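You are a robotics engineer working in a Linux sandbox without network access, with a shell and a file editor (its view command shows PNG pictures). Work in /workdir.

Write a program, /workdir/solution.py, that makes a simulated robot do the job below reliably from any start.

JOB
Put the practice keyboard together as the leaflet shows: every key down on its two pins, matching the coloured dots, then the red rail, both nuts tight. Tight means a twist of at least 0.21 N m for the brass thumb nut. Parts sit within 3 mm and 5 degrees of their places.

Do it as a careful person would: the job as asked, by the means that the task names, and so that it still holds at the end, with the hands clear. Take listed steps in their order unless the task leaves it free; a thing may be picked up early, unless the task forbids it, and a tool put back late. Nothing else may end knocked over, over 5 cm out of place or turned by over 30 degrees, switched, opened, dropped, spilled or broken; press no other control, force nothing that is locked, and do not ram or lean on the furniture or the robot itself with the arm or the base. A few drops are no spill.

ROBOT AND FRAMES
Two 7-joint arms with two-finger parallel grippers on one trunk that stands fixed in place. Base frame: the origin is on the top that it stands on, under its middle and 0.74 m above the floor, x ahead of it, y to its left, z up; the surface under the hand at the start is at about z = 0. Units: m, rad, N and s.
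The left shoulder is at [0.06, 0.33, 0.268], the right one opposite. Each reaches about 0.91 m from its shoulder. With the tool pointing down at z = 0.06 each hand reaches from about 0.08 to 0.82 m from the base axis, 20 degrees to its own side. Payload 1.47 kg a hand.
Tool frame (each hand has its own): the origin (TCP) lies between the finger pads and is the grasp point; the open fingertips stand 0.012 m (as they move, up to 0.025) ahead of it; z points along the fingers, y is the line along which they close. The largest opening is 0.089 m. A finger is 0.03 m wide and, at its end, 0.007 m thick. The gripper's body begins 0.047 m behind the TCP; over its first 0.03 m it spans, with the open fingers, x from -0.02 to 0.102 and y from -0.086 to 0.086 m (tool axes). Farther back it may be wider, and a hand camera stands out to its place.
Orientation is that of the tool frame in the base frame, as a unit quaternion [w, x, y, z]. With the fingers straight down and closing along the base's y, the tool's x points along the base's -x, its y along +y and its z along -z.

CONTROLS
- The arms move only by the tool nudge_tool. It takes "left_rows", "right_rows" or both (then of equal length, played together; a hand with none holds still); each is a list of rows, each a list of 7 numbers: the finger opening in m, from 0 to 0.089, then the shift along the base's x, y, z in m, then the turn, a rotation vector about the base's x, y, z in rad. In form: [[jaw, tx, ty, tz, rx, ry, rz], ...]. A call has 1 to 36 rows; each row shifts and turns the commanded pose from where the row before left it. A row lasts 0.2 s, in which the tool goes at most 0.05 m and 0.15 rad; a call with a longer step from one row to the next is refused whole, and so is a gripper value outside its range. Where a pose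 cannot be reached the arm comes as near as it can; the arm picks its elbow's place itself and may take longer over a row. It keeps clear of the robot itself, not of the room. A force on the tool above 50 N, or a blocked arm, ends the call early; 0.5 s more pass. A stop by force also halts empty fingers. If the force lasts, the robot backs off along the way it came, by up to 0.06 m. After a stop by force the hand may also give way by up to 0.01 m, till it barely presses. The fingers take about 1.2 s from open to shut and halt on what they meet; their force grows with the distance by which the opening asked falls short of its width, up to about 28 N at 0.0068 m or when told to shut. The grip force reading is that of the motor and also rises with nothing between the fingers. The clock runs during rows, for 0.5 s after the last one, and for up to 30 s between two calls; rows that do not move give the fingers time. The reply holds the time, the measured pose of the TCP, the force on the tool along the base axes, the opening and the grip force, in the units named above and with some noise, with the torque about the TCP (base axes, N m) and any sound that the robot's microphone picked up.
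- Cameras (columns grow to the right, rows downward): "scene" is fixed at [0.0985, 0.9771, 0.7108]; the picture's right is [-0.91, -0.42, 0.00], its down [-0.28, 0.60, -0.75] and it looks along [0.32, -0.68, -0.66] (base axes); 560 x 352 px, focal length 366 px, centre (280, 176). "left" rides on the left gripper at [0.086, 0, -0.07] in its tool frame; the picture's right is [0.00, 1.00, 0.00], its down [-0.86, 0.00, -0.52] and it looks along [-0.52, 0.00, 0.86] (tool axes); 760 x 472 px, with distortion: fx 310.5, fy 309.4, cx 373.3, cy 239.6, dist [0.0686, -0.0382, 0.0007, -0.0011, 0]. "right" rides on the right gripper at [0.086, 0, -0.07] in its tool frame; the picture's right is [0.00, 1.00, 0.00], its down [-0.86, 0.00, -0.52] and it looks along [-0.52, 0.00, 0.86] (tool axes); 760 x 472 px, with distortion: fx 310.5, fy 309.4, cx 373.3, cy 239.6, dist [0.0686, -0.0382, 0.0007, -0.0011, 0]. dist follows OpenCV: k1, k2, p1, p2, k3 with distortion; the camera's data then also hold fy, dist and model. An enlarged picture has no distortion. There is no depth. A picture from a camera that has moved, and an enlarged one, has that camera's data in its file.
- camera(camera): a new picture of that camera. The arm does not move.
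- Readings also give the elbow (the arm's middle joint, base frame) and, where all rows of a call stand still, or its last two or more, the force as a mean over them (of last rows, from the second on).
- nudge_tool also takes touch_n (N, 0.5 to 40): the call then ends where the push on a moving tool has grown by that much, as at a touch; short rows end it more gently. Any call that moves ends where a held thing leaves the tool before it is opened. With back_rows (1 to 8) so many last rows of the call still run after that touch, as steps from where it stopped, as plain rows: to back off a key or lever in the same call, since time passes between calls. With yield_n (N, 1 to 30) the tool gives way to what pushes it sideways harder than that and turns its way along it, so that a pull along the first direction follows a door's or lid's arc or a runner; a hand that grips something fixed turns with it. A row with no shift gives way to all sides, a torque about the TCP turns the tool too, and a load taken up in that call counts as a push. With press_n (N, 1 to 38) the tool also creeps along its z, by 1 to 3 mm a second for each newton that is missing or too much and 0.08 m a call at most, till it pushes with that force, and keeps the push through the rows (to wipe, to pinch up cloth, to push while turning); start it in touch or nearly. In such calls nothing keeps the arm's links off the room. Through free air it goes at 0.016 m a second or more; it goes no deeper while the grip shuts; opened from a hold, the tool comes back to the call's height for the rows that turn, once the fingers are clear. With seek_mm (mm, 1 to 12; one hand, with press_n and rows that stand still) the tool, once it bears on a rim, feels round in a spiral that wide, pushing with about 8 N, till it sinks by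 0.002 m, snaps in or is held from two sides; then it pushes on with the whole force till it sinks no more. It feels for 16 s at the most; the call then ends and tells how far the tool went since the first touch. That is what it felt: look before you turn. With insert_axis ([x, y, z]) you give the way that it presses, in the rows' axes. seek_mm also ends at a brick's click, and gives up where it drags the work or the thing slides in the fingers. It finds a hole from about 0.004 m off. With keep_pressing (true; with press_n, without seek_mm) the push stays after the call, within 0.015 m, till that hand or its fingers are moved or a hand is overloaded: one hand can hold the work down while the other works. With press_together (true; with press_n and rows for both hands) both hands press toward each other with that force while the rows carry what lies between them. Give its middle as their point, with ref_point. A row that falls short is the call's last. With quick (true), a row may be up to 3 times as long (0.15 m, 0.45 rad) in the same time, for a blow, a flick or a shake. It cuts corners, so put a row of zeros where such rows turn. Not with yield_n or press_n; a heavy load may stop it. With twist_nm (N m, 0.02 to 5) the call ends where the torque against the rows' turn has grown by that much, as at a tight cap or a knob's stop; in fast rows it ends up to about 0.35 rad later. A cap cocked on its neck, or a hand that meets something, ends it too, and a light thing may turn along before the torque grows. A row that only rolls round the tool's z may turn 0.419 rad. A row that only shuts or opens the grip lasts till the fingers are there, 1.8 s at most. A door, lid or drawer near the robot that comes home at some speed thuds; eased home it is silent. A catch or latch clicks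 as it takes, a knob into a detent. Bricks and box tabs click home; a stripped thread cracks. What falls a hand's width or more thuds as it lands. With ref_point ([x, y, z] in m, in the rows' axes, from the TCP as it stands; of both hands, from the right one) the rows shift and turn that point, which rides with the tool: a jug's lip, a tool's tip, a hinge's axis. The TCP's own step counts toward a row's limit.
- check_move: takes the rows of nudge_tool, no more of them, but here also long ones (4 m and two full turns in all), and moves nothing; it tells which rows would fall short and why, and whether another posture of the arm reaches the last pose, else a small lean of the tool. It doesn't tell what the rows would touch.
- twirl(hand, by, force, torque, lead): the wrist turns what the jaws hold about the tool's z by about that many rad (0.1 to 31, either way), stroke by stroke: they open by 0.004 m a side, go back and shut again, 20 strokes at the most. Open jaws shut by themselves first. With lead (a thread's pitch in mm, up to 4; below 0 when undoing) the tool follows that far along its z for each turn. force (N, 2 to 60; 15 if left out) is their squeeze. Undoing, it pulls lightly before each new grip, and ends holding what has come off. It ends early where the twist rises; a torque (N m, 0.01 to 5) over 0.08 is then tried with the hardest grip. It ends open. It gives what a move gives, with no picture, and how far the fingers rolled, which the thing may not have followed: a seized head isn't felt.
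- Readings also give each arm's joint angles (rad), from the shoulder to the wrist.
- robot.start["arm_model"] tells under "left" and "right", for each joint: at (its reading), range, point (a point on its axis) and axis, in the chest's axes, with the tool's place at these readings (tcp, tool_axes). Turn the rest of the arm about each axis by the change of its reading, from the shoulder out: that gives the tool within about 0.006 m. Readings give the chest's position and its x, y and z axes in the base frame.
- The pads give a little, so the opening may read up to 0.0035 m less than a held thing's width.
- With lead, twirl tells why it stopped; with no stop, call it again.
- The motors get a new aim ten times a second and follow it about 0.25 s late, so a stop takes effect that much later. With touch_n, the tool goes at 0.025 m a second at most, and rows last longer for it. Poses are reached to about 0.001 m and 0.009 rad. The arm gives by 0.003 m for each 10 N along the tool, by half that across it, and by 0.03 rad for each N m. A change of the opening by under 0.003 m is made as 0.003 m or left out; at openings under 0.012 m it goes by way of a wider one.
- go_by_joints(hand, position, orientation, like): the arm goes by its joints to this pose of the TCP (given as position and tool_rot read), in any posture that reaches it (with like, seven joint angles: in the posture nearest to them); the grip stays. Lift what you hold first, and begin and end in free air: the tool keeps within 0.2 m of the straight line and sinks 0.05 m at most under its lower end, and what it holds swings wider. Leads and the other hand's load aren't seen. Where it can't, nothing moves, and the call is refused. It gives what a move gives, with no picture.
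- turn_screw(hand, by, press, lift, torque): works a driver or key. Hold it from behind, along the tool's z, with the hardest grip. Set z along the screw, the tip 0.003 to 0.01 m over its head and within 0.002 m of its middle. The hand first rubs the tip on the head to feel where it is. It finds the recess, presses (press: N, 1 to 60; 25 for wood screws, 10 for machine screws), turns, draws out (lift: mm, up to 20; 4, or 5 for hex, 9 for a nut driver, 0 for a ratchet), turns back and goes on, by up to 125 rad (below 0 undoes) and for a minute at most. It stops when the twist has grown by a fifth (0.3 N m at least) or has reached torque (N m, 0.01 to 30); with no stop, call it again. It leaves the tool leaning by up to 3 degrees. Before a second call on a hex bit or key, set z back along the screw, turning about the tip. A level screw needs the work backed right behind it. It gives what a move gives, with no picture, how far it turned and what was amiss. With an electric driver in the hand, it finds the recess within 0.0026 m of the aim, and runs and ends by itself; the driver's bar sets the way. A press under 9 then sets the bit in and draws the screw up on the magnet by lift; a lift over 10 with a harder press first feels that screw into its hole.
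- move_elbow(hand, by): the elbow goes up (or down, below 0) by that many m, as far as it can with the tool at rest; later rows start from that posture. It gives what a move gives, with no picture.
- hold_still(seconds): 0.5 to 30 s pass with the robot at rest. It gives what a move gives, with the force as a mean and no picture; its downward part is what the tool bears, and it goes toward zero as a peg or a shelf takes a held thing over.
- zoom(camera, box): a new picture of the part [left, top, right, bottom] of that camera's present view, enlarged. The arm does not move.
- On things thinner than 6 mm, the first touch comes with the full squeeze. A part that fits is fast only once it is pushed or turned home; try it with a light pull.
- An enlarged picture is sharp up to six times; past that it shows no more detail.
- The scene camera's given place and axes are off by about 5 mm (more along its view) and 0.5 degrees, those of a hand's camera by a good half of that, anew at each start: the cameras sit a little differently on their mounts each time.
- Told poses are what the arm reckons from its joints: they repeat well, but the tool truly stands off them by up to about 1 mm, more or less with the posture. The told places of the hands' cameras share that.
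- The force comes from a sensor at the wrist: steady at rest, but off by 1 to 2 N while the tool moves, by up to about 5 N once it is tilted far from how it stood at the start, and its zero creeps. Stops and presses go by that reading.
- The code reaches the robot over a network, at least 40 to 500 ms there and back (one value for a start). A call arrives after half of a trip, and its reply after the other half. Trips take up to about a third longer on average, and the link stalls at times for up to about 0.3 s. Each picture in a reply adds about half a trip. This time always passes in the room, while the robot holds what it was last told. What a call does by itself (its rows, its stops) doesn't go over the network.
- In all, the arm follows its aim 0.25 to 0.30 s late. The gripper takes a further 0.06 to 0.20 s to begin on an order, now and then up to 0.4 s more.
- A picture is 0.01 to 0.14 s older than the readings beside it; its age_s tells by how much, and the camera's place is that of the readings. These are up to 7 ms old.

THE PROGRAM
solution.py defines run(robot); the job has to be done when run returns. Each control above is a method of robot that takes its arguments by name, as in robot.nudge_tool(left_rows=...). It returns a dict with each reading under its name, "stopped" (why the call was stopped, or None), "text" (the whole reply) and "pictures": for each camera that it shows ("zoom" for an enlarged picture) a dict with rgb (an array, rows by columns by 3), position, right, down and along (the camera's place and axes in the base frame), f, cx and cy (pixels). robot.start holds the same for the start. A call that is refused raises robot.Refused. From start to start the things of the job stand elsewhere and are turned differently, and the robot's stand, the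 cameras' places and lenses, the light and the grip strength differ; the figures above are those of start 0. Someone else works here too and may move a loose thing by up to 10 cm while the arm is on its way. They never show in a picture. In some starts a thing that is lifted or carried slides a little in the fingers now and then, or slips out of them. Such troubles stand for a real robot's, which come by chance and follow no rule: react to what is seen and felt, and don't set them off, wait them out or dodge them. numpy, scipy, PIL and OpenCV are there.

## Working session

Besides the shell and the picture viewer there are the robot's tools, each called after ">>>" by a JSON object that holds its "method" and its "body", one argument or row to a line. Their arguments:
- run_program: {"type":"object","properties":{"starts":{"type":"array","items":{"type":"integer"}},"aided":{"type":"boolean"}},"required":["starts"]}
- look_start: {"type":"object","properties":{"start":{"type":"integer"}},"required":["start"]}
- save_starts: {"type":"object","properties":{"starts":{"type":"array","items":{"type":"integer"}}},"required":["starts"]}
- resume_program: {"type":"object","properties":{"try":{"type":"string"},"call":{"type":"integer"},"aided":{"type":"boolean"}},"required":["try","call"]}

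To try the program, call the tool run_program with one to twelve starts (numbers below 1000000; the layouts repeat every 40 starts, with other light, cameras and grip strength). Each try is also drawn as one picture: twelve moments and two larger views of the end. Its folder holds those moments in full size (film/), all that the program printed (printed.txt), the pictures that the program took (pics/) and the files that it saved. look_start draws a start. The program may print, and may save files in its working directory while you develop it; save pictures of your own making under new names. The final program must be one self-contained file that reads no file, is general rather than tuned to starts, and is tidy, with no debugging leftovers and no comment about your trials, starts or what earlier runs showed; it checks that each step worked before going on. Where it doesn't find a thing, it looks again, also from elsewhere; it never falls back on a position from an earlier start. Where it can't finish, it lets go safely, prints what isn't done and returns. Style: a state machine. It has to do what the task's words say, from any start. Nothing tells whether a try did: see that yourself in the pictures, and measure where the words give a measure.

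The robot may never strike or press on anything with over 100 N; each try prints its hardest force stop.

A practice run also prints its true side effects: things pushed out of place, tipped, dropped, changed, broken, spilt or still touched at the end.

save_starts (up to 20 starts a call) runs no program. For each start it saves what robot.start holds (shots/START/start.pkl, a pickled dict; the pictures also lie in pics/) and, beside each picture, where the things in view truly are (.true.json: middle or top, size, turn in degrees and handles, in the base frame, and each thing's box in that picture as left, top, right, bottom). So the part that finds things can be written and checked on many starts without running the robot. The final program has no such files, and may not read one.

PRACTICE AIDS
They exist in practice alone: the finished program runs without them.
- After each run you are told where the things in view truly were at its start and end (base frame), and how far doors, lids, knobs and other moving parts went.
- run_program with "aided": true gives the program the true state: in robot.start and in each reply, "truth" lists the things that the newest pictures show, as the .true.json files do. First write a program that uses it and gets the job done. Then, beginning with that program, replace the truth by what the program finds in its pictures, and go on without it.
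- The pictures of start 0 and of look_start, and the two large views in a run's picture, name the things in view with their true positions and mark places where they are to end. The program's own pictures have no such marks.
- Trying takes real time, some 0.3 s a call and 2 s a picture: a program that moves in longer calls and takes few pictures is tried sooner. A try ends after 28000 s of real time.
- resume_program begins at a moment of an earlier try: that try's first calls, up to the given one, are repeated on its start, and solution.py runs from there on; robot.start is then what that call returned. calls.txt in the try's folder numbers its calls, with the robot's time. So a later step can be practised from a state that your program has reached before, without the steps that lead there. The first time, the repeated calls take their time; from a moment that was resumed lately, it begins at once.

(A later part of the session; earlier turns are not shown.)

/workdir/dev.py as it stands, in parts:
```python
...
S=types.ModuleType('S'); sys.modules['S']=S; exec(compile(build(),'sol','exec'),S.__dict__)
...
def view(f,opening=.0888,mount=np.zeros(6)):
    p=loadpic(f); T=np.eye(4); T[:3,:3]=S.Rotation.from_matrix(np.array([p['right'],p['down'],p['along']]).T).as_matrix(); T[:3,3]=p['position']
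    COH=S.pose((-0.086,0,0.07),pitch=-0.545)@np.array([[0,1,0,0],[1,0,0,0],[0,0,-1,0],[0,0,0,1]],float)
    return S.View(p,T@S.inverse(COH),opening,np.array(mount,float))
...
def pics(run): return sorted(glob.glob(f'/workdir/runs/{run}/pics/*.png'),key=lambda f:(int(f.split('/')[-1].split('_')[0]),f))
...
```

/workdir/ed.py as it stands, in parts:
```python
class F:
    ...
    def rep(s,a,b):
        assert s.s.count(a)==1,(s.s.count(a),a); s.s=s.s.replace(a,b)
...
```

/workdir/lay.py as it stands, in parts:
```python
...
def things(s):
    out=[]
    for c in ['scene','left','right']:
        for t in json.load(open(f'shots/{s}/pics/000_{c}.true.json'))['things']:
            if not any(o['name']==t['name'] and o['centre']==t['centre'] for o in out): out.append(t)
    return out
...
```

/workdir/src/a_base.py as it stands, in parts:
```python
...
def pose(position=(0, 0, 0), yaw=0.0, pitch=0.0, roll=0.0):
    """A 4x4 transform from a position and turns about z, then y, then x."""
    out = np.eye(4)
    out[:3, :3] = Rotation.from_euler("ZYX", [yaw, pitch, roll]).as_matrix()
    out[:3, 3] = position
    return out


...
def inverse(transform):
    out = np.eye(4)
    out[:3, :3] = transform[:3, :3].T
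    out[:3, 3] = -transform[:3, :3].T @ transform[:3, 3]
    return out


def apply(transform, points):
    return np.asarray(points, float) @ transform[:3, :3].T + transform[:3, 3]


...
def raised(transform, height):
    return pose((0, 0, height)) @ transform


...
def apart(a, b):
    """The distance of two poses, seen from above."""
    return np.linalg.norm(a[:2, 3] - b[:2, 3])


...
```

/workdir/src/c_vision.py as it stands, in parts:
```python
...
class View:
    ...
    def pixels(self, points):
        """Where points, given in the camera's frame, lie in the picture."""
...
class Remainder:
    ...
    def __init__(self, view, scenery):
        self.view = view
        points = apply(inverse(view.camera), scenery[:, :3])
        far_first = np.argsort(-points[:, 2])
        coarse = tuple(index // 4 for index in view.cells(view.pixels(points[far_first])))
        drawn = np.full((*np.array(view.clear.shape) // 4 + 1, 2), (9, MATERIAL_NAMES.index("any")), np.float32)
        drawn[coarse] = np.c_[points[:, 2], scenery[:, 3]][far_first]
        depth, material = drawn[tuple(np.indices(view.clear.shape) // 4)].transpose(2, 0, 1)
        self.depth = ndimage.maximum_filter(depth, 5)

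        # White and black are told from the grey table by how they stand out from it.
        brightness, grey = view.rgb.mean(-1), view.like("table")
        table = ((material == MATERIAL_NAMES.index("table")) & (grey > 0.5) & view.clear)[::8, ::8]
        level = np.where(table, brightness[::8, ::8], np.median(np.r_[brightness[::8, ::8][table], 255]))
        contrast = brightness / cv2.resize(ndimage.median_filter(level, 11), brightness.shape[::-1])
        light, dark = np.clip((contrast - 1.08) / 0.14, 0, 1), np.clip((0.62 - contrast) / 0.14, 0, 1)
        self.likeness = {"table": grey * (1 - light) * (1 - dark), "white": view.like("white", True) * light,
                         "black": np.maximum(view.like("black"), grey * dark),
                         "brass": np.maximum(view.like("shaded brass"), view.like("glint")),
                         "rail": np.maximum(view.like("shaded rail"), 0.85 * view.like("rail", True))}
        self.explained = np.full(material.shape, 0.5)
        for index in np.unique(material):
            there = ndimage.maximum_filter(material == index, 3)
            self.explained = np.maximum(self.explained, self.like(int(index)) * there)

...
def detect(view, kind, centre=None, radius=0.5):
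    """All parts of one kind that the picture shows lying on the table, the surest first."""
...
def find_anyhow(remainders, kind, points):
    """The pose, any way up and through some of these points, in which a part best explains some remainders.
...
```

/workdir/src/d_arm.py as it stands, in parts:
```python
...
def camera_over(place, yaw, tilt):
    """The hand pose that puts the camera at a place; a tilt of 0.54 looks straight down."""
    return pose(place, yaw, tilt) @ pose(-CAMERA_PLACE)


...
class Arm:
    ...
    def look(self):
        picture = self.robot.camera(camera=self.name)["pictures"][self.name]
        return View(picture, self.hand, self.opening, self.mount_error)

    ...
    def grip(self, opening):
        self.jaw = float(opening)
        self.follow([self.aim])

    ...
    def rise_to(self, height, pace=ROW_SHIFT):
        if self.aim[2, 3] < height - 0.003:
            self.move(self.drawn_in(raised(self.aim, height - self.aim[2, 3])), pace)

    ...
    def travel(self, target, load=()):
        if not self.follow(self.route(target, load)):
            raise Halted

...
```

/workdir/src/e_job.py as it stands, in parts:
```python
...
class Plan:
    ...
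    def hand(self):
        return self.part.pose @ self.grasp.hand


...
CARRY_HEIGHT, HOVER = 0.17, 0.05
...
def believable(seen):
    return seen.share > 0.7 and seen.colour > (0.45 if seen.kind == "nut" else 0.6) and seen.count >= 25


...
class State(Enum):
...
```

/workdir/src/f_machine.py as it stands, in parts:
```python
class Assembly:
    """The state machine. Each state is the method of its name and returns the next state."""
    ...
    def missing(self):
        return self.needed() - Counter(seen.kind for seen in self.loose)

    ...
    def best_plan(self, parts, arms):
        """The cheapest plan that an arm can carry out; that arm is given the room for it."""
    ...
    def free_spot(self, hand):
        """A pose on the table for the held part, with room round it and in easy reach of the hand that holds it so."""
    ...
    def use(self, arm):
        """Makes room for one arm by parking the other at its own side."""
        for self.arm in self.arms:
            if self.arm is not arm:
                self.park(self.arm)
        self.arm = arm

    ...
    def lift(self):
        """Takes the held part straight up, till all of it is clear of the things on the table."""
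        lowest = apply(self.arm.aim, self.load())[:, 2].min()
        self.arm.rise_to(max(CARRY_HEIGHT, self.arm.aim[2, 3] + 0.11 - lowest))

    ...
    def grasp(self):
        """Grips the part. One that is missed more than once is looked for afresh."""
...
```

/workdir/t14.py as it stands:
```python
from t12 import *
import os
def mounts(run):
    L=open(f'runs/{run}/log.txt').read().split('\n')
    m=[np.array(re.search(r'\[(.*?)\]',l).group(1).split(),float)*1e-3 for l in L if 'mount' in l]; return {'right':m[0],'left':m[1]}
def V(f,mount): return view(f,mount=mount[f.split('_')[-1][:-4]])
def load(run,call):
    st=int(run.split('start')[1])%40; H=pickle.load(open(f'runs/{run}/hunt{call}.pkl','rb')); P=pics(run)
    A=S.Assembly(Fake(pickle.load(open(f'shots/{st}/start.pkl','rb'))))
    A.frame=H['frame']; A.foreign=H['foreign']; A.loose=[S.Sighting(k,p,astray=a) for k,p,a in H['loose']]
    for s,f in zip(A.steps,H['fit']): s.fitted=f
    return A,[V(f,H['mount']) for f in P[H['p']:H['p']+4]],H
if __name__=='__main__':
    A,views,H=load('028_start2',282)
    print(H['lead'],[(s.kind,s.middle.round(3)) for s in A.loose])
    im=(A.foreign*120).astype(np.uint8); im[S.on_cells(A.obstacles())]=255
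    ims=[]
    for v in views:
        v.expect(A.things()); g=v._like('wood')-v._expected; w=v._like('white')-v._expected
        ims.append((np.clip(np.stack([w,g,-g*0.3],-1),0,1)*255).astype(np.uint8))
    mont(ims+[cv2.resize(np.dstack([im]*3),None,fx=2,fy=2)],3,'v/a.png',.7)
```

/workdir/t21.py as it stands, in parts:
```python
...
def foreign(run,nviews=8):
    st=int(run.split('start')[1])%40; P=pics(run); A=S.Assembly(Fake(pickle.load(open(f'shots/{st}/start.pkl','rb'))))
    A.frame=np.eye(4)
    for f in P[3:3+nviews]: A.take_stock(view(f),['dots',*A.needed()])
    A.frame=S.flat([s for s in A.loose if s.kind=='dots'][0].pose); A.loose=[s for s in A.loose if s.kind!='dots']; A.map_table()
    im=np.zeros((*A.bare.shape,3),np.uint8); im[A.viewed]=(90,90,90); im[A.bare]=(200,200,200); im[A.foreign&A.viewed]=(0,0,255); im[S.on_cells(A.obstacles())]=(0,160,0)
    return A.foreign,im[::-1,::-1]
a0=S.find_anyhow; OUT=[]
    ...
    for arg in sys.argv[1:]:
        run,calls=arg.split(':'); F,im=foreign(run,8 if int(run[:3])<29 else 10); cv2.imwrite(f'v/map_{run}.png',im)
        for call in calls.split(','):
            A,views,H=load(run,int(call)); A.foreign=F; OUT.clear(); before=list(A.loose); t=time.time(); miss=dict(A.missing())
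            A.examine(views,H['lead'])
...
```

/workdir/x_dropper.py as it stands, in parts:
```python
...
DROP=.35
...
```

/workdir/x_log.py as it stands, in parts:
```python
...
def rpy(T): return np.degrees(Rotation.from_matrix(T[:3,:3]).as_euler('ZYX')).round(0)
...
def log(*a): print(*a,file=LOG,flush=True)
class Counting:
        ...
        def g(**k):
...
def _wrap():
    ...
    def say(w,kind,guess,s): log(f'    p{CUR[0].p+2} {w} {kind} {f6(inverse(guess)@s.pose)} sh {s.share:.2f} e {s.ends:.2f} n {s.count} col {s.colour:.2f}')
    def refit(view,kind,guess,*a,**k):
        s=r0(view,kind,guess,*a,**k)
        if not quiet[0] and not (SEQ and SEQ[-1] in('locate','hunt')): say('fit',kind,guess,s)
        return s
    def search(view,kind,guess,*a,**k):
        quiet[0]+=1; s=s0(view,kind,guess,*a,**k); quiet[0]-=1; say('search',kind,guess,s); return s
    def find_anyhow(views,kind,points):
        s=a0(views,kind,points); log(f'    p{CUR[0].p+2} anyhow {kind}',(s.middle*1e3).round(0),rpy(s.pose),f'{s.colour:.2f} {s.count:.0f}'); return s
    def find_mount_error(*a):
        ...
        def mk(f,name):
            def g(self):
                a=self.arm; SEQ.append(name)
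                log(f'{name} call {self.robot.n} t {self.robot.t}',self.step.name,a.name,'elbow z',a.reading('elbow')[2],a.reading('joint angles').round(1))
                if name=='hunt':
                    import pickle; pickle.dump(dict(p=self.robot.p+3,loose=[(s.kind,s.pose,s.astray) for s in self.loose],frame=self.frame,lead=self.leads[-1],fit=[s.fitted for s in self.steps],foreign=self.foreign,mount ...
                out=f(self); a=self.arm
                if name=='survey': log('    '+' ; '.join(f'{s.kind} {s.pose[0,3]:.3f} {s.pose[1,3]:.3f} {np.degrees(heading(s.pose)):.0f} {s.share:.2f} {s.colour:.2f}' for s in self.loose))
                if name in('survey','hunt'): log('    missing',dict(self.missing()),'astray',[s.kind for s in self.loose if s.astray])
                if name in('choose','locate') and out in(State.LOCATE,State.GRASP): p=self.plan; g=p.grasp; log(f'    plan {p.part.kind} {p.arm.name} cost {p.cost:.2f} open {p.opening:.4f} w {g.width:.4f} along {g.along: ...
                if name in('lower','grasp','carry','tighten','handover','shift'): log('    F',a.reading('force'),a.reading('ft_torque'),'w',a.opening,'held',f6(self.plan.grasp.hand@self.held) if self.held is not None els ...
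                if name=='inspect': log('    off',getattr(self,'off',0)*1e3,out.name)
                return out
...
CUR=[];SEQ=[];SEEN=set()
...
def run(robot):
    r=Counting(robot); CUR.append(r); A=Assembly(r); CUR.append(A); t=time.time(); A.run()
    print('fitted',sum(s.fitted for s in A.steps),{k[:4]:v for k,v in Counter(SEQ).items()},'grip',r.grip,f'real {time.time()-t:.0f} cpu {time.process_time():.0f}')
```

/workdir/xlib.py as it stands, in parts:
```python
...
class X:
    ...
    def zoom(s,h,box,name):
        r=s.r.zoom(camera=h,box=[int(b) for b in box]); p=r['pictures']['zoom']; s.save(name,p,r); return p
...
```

View /workdir/v/b.png

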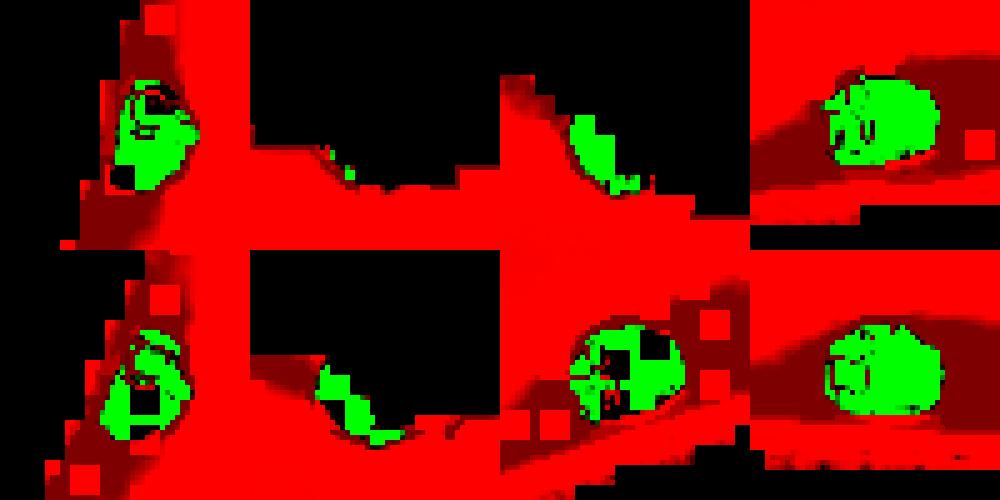

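```bash
cd /workdir && python3 - <<'EOF'
from ed import F
with F('src/c_vision.py') as f:
    f.rep('''        depth, material = drawn[tuple(''','''        gap, nearest = ndimage.distance_transform_edt(drawn[..., 0] == 9, return_indices=True)
        drawn[gap < 2] = drawn[tuple(nearest)][gap < 2]
        depth, material = drawn[tuple(''')
with F('x_log.py') as f:
    f.rep('''                out=f(self); a=self.arm
''','''                n0=self.robot.n
                out=f(self); a=self.arm
                if name=='hunt':
                    H=pickle.load(open(f'hunt{n0}.pkl','rb')); H.update(q=self.robot.p+3,truth=self.robot.truth,found=[(s.kind,s.pose,s.astray) for s in self.loose]); pickle.dump(H,open(f'hunt{n0}.pkl','wb'))
                    for t in self.robot.truth or []:
                        if 'nut' in t['name'] and self.step.kind=='nut': log('      ? truth nut',t['centre'],t['yaw'],t['tilt'])
''')
    f.rep("if not quiet[0] and not (SEQ and SEQ[-1] in('locate','hunt'))","if not quiet[0] and not (SEQ and SEQ[-1] in('locate','hunt','calibrate'))")
    f.rep("quiet[0]-=1; say('search',kind,guess,s); return s","quiet[0]-=1; (SEQ[-1]=='calibrate' and s.share>.72) or say('search',kind,guess,s); return s")
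    f.rep("    def find_anyhow(views,kind,points):\n        s=a0(views,kind,points); log(f'    p{CUR[0].p+2} anyhow {kind}',(s.middle*1e3).round(0),rpy(s.pose),","    def find_anyhow(views,kind,points):\n        s=a0(views,kind,points); log(f'    p{CUR[0].p+2} anyhow {kind}',(s.middle*1e3).round(0),rpy(s.pose) if kind!='nut' else f'az {np.degrees(np.arctan2(s.pose[1,2],s.pose[0,2])):.0f} tilt {np.degrees(np.arccos(np.clip(s.pose[2,2],-1,1))):.0f}',")
    f.rep("q {g.quarter} pitch {g.pitch}'","q {g.quarter} left {np.degrees(np.arccos(min(g.lying[2,2],1))):.0f}'")
with F('t14.py') as f:
    f.rep("P[H['p']:H['p']+4]]","P[H['p']:H.get('q',H['p']+4)]]")
    f.rep("return {'right':m[0],'left':m[1]}","return {'right':m[0],'left':m[1]} if int(run[:3])<29 else {'right':m[1],'left':m[0]}")
with F('t21.py') as f:
    f.rep("F,im=foreign(run,8 if int(run[:3])<29 else 10); cv2.imwrite(f'v/map_{run}.png',im)","F=foreign(run)[0] if int(run[:3])<29 else None")
    f.rep("A.foreign=F; OUT","A.foreign=A.foreign if F is None else F; OUT")
EOF
cat > x_nutdrop_.py <<'EOF'

def _nutdrop():
    ch=Assembly.choose; count=[0]; rng=[]
    def choose(self):
        if not rng:
            rng.append(np.random.default_rng(int(abs(self.frame[0,3])*1e6)))
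            self.step=self.steps[-2]
            nuts=[s for s in self.loose if s.kind=='nut']
            t=[t for t in self.robot.start['truth'] if 'nut' in t['name']]
            if t and len(nuts)==2:
                other=max(nuts,key=lambda s:np.linalg.norm(s.pose[:2,3]-t[0]['centre'][:2])); self.other=other
            else: self.other=nuts[-1]
            self.mine=[s for s in nuts if s is not self.other]
        self.arm.rise_to(CARRY_HEIGHT); self.unfound&=self.missing()
        if self.missing() and self.leads: return State.HUNT
        self.leads=[]
        if self.missing()-self.unfound: return State.SURVEY
        astray=[s for s in self.loose if s.astray]
        nuts=sorted([s for s in self.loose if s.kind=='nut'],key=lambda s:-apart(s.pose,self.other.pose))[:1]
        if not astray and count[0]>=4: return State.FINISH
        for parts in [*([s] for s in astray),nuts]:
            plan=self.best_plan(parts,self.arms)
            if plan is not None: self.plan=plan; return State.GRASP if plan.part.astray else State.LOCATE
        return State.SURVEY
    def carry(self):
        r=rng[0]; arm=self.arm; count[0]+=1; self.visits=Counter(); self.failed=[]
        self.lift()
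        if count[0]==1:
            other=next(a for a in self.arms if a is not arm); s=arm.side
            arm.travel(pose((.33,.05*s,.3),-s*np.pi/2+np.pi/2)@pose(roll=-.7*s)); at=apply(arm.hand@self.held,(0,0,.008))
            other.travel(pose(at,0)@pose(roll=1.0*s)@camera_over((0,0,.2),0,.54)); v=other.look(); u=v.pixels(apply(inverse(v.camera),at))
            self.robot.zoom(camera=other.name,box=[int(u[0]-60),int(u[1]-38),int(u[0]+60),int(u[1]+38)]); self.robot.p+=1
            self.use(arm)
        spot=self.free_spot(self.plan.grasp.hand)
        lean=(0,.5,.8,0)[count[0]-1]
        arm.travel(raised(spot@self.plan.grasp.hand,(.1,.04,.06,.05)[count[0]-1])@pose(pitch=lean,roll=r.uniform(-.1,.1)),self.load())
        log('      ! DROP',self.robot.n,lean,(arm.hand[:3,3]*1e3).round(0)); arm.grip(arm.opening+.012); arm.jaw=0
        return State.RECOVER
    Assembly.choose=choose; Assembly.carry=carry
_nutdrop()
EOF
cat x_nutdrop_.py x_log.py > x_nutdrop.py; python3 dev.py x_nutdrop.py; python3 -c "import solution"; rm -f log.txt; python3 t21.py 028_start0:777,805,948 028_start2:282
python3 - <<'EOF'
from t14 import *
# where are believable dots in survey views?
from lay import things
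for st in (0,1,2,3,4,5,6,7,8,9,10,17):
    P=pics(f'025_start{st}'); fr=[t for t in things(st) if t['name']=='key frame'][0]['centre']
    print(st,[[(round(float(np.linalg.norm(s.pose[:2,3]-fr[:2])),3),round(float(s.share),2)) for s in S.detect(view(f),'dots') if S.believable(s)] for f in P[3:11]])
EOF
```

```text
start0 777 lead [0.5  0.19] {'nut': 1} -> {} astray ['nut'] 6s
      nut [500. 219.  12.] [  96.   22. -180.] 0.57 130
start0 805 lead [0.5  0.22] {'nut': 1} -> {} astray ['nut'] 6s
      nut [500. 218.  12.] [ 99.  20. 180.] 0.60 193
start0 948 lead [0.5  0.22] {'nut': 1} -> {} astray ['nut'] 6s
      nut [501. 218.  13.] [ 40.  30. 180.] 0.54 169
start2 282 lead [ 0.46 -0.1 ] {'A': 1} -> {} astray ['A'] 6s
      A [ 450. -162.   54.] [-75.  19.  11.] 0.50 1204
0 [[(0.003, 0.98)], [(0.003, 0.95)], [], [], [], [(0.004, 0.97)], [], []]
1 [[(0.005, 0.99)], [(0.007, 0.96)], [], [], [(0.005, 0.99), (0.005, 0.99)], [(0.007, 0.94)], [], []]
2 [[(0.002, 0.98), (0.002, 0.98)], [], [], [], [(0.002, 0.97)], [(0.001, 0.94), (0.001, 0.94)], [], []]
3 [[(0.004, 0.95)], [], [], [], [(0.007, 0.95), (0.007, 0.95)], [], [], []]
4 [[(0.005, 0.98)], [(0.002, 0.9)], [], [], [], [(0.006, 0.97)], [], []]
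5 [[(0.005, 0.96)], [(0.005, 0.96), (0.005, 0.96)], [], [], [], [(0.001, 0.94)], [], []]
6 [[(0.004, 0.99)], [(0.006, 0.98)], [], [], [(0.003, 1.0)], [(0.003, 0.98)], [], []]
7 [[(0.005, 0.98), (0.005, 0.98)], [], [], [], [(0.008, 0.97)], [(0.007, 0.93)], [], []]
8 [[], [(0.008, 0.92)], [], [], [(0.004, 0.98)], [(0.003, 0.98)], [], []]
9 [[(0.005, 0.98)], [(0.005, 0.95)], [], [], [(0.003, 0.98)], [(0.003, 0.95)], [], []]
10 [[(0.001, 0.99)], [(0.003, 0.98)], [], [], [(0.002, 0.98)], [(0.002, 0.97)], [], []]
17 [[], [(0.005, 0.88)], [], [], [(0.004, 0.98)], [(0.004, 0.96)], [], []]
```

```bash
cd /workdir && ls && wc -l src/*.py && cat x_nutdrop_.py && cat x_log.py && cat x_dropper.py
```

```text
dev.py
ed.py
geo.py
hs.py
lay.py
m1.py
m2.pkl
m2.py
m3.py
m4.py
m5.py
mont.py
pics
runs
shots
solution.py
src
src_025
src_028
start0
summ.py
t1.py
t10.py
t11.py
t12.py
t13.py
t14.py
t15.py
t16.py
t17.py
t18.py
t19.py
t2.py
t20.py
t21.py
t22.py
t3.py
t4.py
t5.py
t6.py
t7.py
t8.py
t9.py
v
x_cam.py
x_drop.py
x_dropper.py
x_key.py
x_log.py
x_nut.py
x_nutdrop.py
x_nutdrop_.py
x_post.py
x_prof.py
x_reach.py
x_step.py
x_under.py
xdbg.py
xlib.py
   88 src/a_base.py
  267 src/b_shapes.py
  420 src/c_vision.py
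  213 src/d_arm.py
  213 src/e_job.py
  646 src/f_machine.py
 1847 total

def _nutdrop():
    ch=Assembly.choose; count=[0]; rng=[]
    def choose(self):
        if not rng:
            rng.append(np.random.default_rng(int(abs(self.frame[0,3])*1e6)))
            self.step=self.steps[-2]
            nuts=[s for s in self.loose if s.kind=='nut']
            t=[t for t in self.robot.start['truth'] if 'nut' in t['name']]
            if t and len(nuts)==2:
                other=max(nuts,key=lambda s:np.linalg.norm(s.pose[:2,3]-t[0]['centre'][:2])); self.other=other
            else: self.other=nuts[-1]
            self.mine=[s for s in nuts if s is not self.other]
        self.arm.rise_to(CARRY_HEIGHT); self.unfound&=self.missing()
        if self.missing() and self.leads: return State.HUNT
        self.leads=[]
        if self.missing()-self.unfound: return State.SURVEY
        astray=[s for s in self.loose if s.astray]
        nuts=sorted([s for s in self.loose if s.kind=='nut'],key=lambda s:-apart(s.pose,self.other.pose))[:1]
        if not astray and count[0]>=4: return State.FINISH
        for parts in [*([s] for s in astray),nuts]:
            plan=self.best_plan(parts,self.arms)
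            if plan is not None: self.plan=plan; return State.GRASP if plan.part.astray else State.LOCATE
        return State.SURVEY
    def carry(self):
        r=rng[0]; arm=self.arm; count[0]+=1; self.visits=Counter(); self.failed=[]
        self.lift()
        if count[0]==1:
            other=next(a for a in self.arms if a is not arm); s=arm.side
            arm.travel(pose((.33,.05*s,.3),-s*np.pi/2+np.pi/2)@pose(roll=-.7*s)); at=apply(arm.hand@self.held,(0,0,.008))
            other.travel(pose(at,0)@pose(roll=1.0*s)@camera_over((0,0,.2),0,.54)); v=other.look(); u=v.pixels(apply(inverse(v.camera),at))
            self.robot.zoom(camera=other.name,box=[int(u[0]-60),int(u[1]-38),int(u[0]+60),int(u[1]+38)]); self.robot.p+=1
            self.use(arm)
        spot=self.free_spot(self.plan.grasp.hand)
        lean=(0,.5,.8,0)[count[0]-1]
        arm.travel(raised(spot@self.plan.grasp.hand,(.1,.04,.06,.05)[count[0]-1])@pose(pitch=lean,roll=r.uniform(-.1,.1)),self.load())
        log('      ! DROP',self.robot.n,lean,(arm.hand[:3,3]*1e3).round(0)); arm.grip(arm.opening+.012); arm.jaw=0
        return State.RECOVER
    Assembly.choose=choose; Assembly.carry=carry
_nutdrop()

import time
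np.set_printoptions(suppress=True,linewidth=200,precision=2)
def f6(T): v=step_between(np.eye(4),T); return "["+" ".join(f"{x*1e3:.1f}" for x in v[:3])+" | "+" ".join(f"{x*1e3:.0f}" for x in v[3:])+"]"
def rpy(T): return np.degrees(Rotation.from_matrix(T[:3,:3]).as_euler('ZYX')).round(0)
def extra(r): return [l for l in r['text'].split('\n') if not l.startswith(('left_','right_','chest','t:','truth','stops so far','stopped in','left joints','right joints'))]
LOG=open('log.txt','w')
def log(*a): print(*a,file=LOG,flush=True)
class Counting:
    def __init__(s,r): s.r=r; s.n=0; s.p=0; s.start=r.start; s.Refused=r.Refused; s.t=0; s.truth=None; s.grip=0
    def __getattr__(s,name):
        f=getattr(s.r,name)
        def g(**k):
            s.n+=1
            try: out=f(**k)
            except s.Refused as e: log('      ! REFUSED',name,e); raise
            s.t=out.get('t',s.t); s.grip=max(s.grip,out.get('left_gripper_force',0),out.get('right_gripper_force',0))
            if name=='camera':
                s.p+=1; s.truth=out.get('truth')
                for t in s.truth or []:
                    key=(t['name'],tuple(np.round(np.array(t['centre'])*100)),round(t['tilt']/10))
                    if t['tilt']>=3 and key not in SEEN and CUR[1].held is None and 'leaflet' not in t['name']: SEEN.add(key); log('      ? tilted',s.p+2,t['name'],t['centre'],t['yaw'],t['tilt'])
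            if name=='check_move' and 'every row is in reach' not in out: log('      ~ check',out['text'][:170].replace('\n',' '))
            if name=='go_by_joints': log('      ~ joints',np.round(out[k['hand']+'_joint angles'],1))
            if name not in('camera','zoom','check_move') and (extra(out) or out['stopped']): log('      !',s.n,name,(out['stopped'] or '').split('; the comm')[0][:110],[e[:200] for e in extra(out)],np.round(out[CUR[1].arm.name+'_position'],3))
            return out
        return g
def _wrap():
    global refit,detect,search,find_mount_error,find_anyhow
    r0,d0,s0,m0,a0=refit,detect,search,find_mount_error,find_anyhow; quiet=[0]
    def say(w,kind,guess,s): log(f'    p{CUR[0].p+2} {w} {kind} {f6(inverse(guess)@s.pose)} sh {s.share:.2f} e {s.ends:.2f} n {s.count} col {s.colour:.2f}')
    def refit(view,kind,guess,*a,**k):
        s=r0(view,kind,guess,*a,**k)
        if not quiet[0] and not (SEQ and SEQ[-1] in('locate','hunt','calibrate')): say('fit',kind,guess,s)
        return s
    def search(view,kind,guess,*a,**k):
        quiet[0]+=1; s=s0(view,kind,guess,*a,**k); quiet[0]-=1; (SEQ[-1]=='calibrate' and s.share>.72) or say('search',kind,guess,s); return s
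    def find_anyhow(views,kind,points):
        s=a0(views,kind,points); log(f'    p{CUR[0].p+2} anyhow {kind}',(s.middle*1e3).round(0),rpy(s.pose) if kind!='nut' else f'az {np.degrees(np.arctan2(s.pose[1,2],s.pose[0,2])):.0f} tilt {np.degrees(np.arccos(np.clip(s.pose[2,2],-1,1))):.0f}',f'{s.colour:.2f} {s.count:.0f}'); return s
    def find_mount_error(*a):
        out=m0(*a); log('    mount',out[0]*1e3,f6(out[1]),out[2],len(a[0])); return out
    def detect(view,kind,centre=None,radius=.5,*a,**k):
        quiet[0]+=1; out=d0(view,kind,centre,radius,*a,**k); quiet[0]-=1
        if centre is not None: log(f'    p{CUR[0].p+2} detect {kind}',' ; '.join(f'{f6(s.pose)} {s.share:.2f} {s.count} {s.colour:.2f}' for s in out[:6] if s.share>.4))
        return out
    for st in State:
        def mk(f,name):
            def g(self):
                a=self.arm; SEQ.append(name)
                log(f'{name} call {self.robot.n} t {self.robot.t}',self.step.name,a.name,'elbow z',a.reading('elbow')[2],a.reading('joint angles').round(1))
                if name=='hunt':
                    import pickle; pickle.dump(dict(p=self.robot.p+3,loose=[(s.kind,s.pose,s.astray) for s in self.loose],frame=self.frame,lead=self.leads[-1],fit=[s.fitted for s in self.steps],foreign=self.foreign,mount={b.name:b.mount_error for b in self.arms}),open(f'hunt{self.robot.n}.pkl','wb'))
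                n0=self.robot.n
                out=f(self); a=self.arm
                if name=='hunt':
                    H=pickle.load(open(f'hunt{n0}.pkl','rb')); H.update(q=self.robot.p+3,truth=self.robot.truth,found=[(s.kind,s.pose,s.astray) for s in self.loose]); pickle.dump(H,open(f'hunt{n0}.pkl','wb'))
                    for t in self.robot.truth or []:
                        if 'nut' in t['name'] and self.step.kind=='nut': log('      ? truth nut',t['centre'],t['yaw'],t['tilt'])
                if name=='survey': log('    '+' ; '.join(f'{s.kind} {s.pose[0,3]:.3f} {s.pose[1,3]:.3f} {np.degrees(heading(s.pose)):.0f} {s.share:.2f} {s.colour:.2f}' for s in self.loose))
                if name in('survey','hunt'): log('    missing',dict(self.missing()),'astray',[s.kind for s in self.loose if s.astray])
                if name in('choose','locate') and out in(State.LOCATE,State.GRASP): p=self.plan; g=p.grasp; log(f'    plan {p.part.kind} {p.arm.name} cost {p.cost:.2f} open {p.opening:.4f} w {g.width:.4f} along {g.along:.3f} q {g.quarter} left {np.degrees(np.arccos(min(g.lying[2,2],1))):.0f}',p.hand[:3,3].round(3)*1e3,rpy(p.hand),'SHIFT' if p.seat is None else '')
                if name in('lower','grasp','carry','tighten','handover','shift'): log('    F',a.reading('force'),a.reading('ft_torque'),'w',a.opening,'held',f6(self.plan.grasp.hand@self.held) if self.held is not None else '',f'short {getattr(self,"short",0)*1e3:.1f}' if name=='lower' else '',out.name)
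                if name=='inspect': log('    off',getattr(self,'off',0)*1e3,out.name)
                return out
            return g
        setattr(Assembly,st.name.lower(),mk(getattr(Assembly,st.name.lower()),st.name.lower()))
CUR=[];SEQ=[];SEEN=set()
_wrap()
def run(robot):
    r=Counting(robot); CUR.append(r); A=Assembly(r); CUR.append(A); t=time.time(); A.run()
    print('fitted',sum(s.fitted for s in A.steps),{k[:4]:v for k,v in Counter(SEQ).items()},'grip',r.grip,f'real {time.time()-t:.0f} cpu {time.process_time():.0f}')
RNG=[]; DROPPED=set()
def _dropper():
    c0=Assembly.carry
    def carry(self):
        if not RNG: RNG.append(np.random.default_rng(int(abs(self.frame[0,3])*1e6)))
        r=RNG[0]; arm=self.arm
        if self.step.name in DROPPED: return c0(self)
        DROPPED.add(self.step.name)
        if r.random()>(0.7 if self.step.kind in('rail','nut') else DROP): return c0(self)
        SEQ.append('drop')
        if r.random()<.65: arm.move(raised(arm.aim,r.uniform(.04,.13))@pose(roll=r.uniform(-.35,.35)))
        else:
            self.lift(); hand=self.plan.seat@self.plan.grasp.hand
            way=arm.route(self.frame@camera_over((-.04,.6*hand[1,3],.27),heading(hand),.4),self.load()); arm.follow(way[:max(1,int(r.uniform(.2,1)*len(way)))])
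        log('      ! DROP',self.robot.n,self.step.name,(arm.hand[:3,3]*1e3).round(0)); arm.grip(arm.opening+.012); arm.jaw=0
        return State.RECOVER
    Assembly.carry=carry
DROP=.35
_dropper()
```

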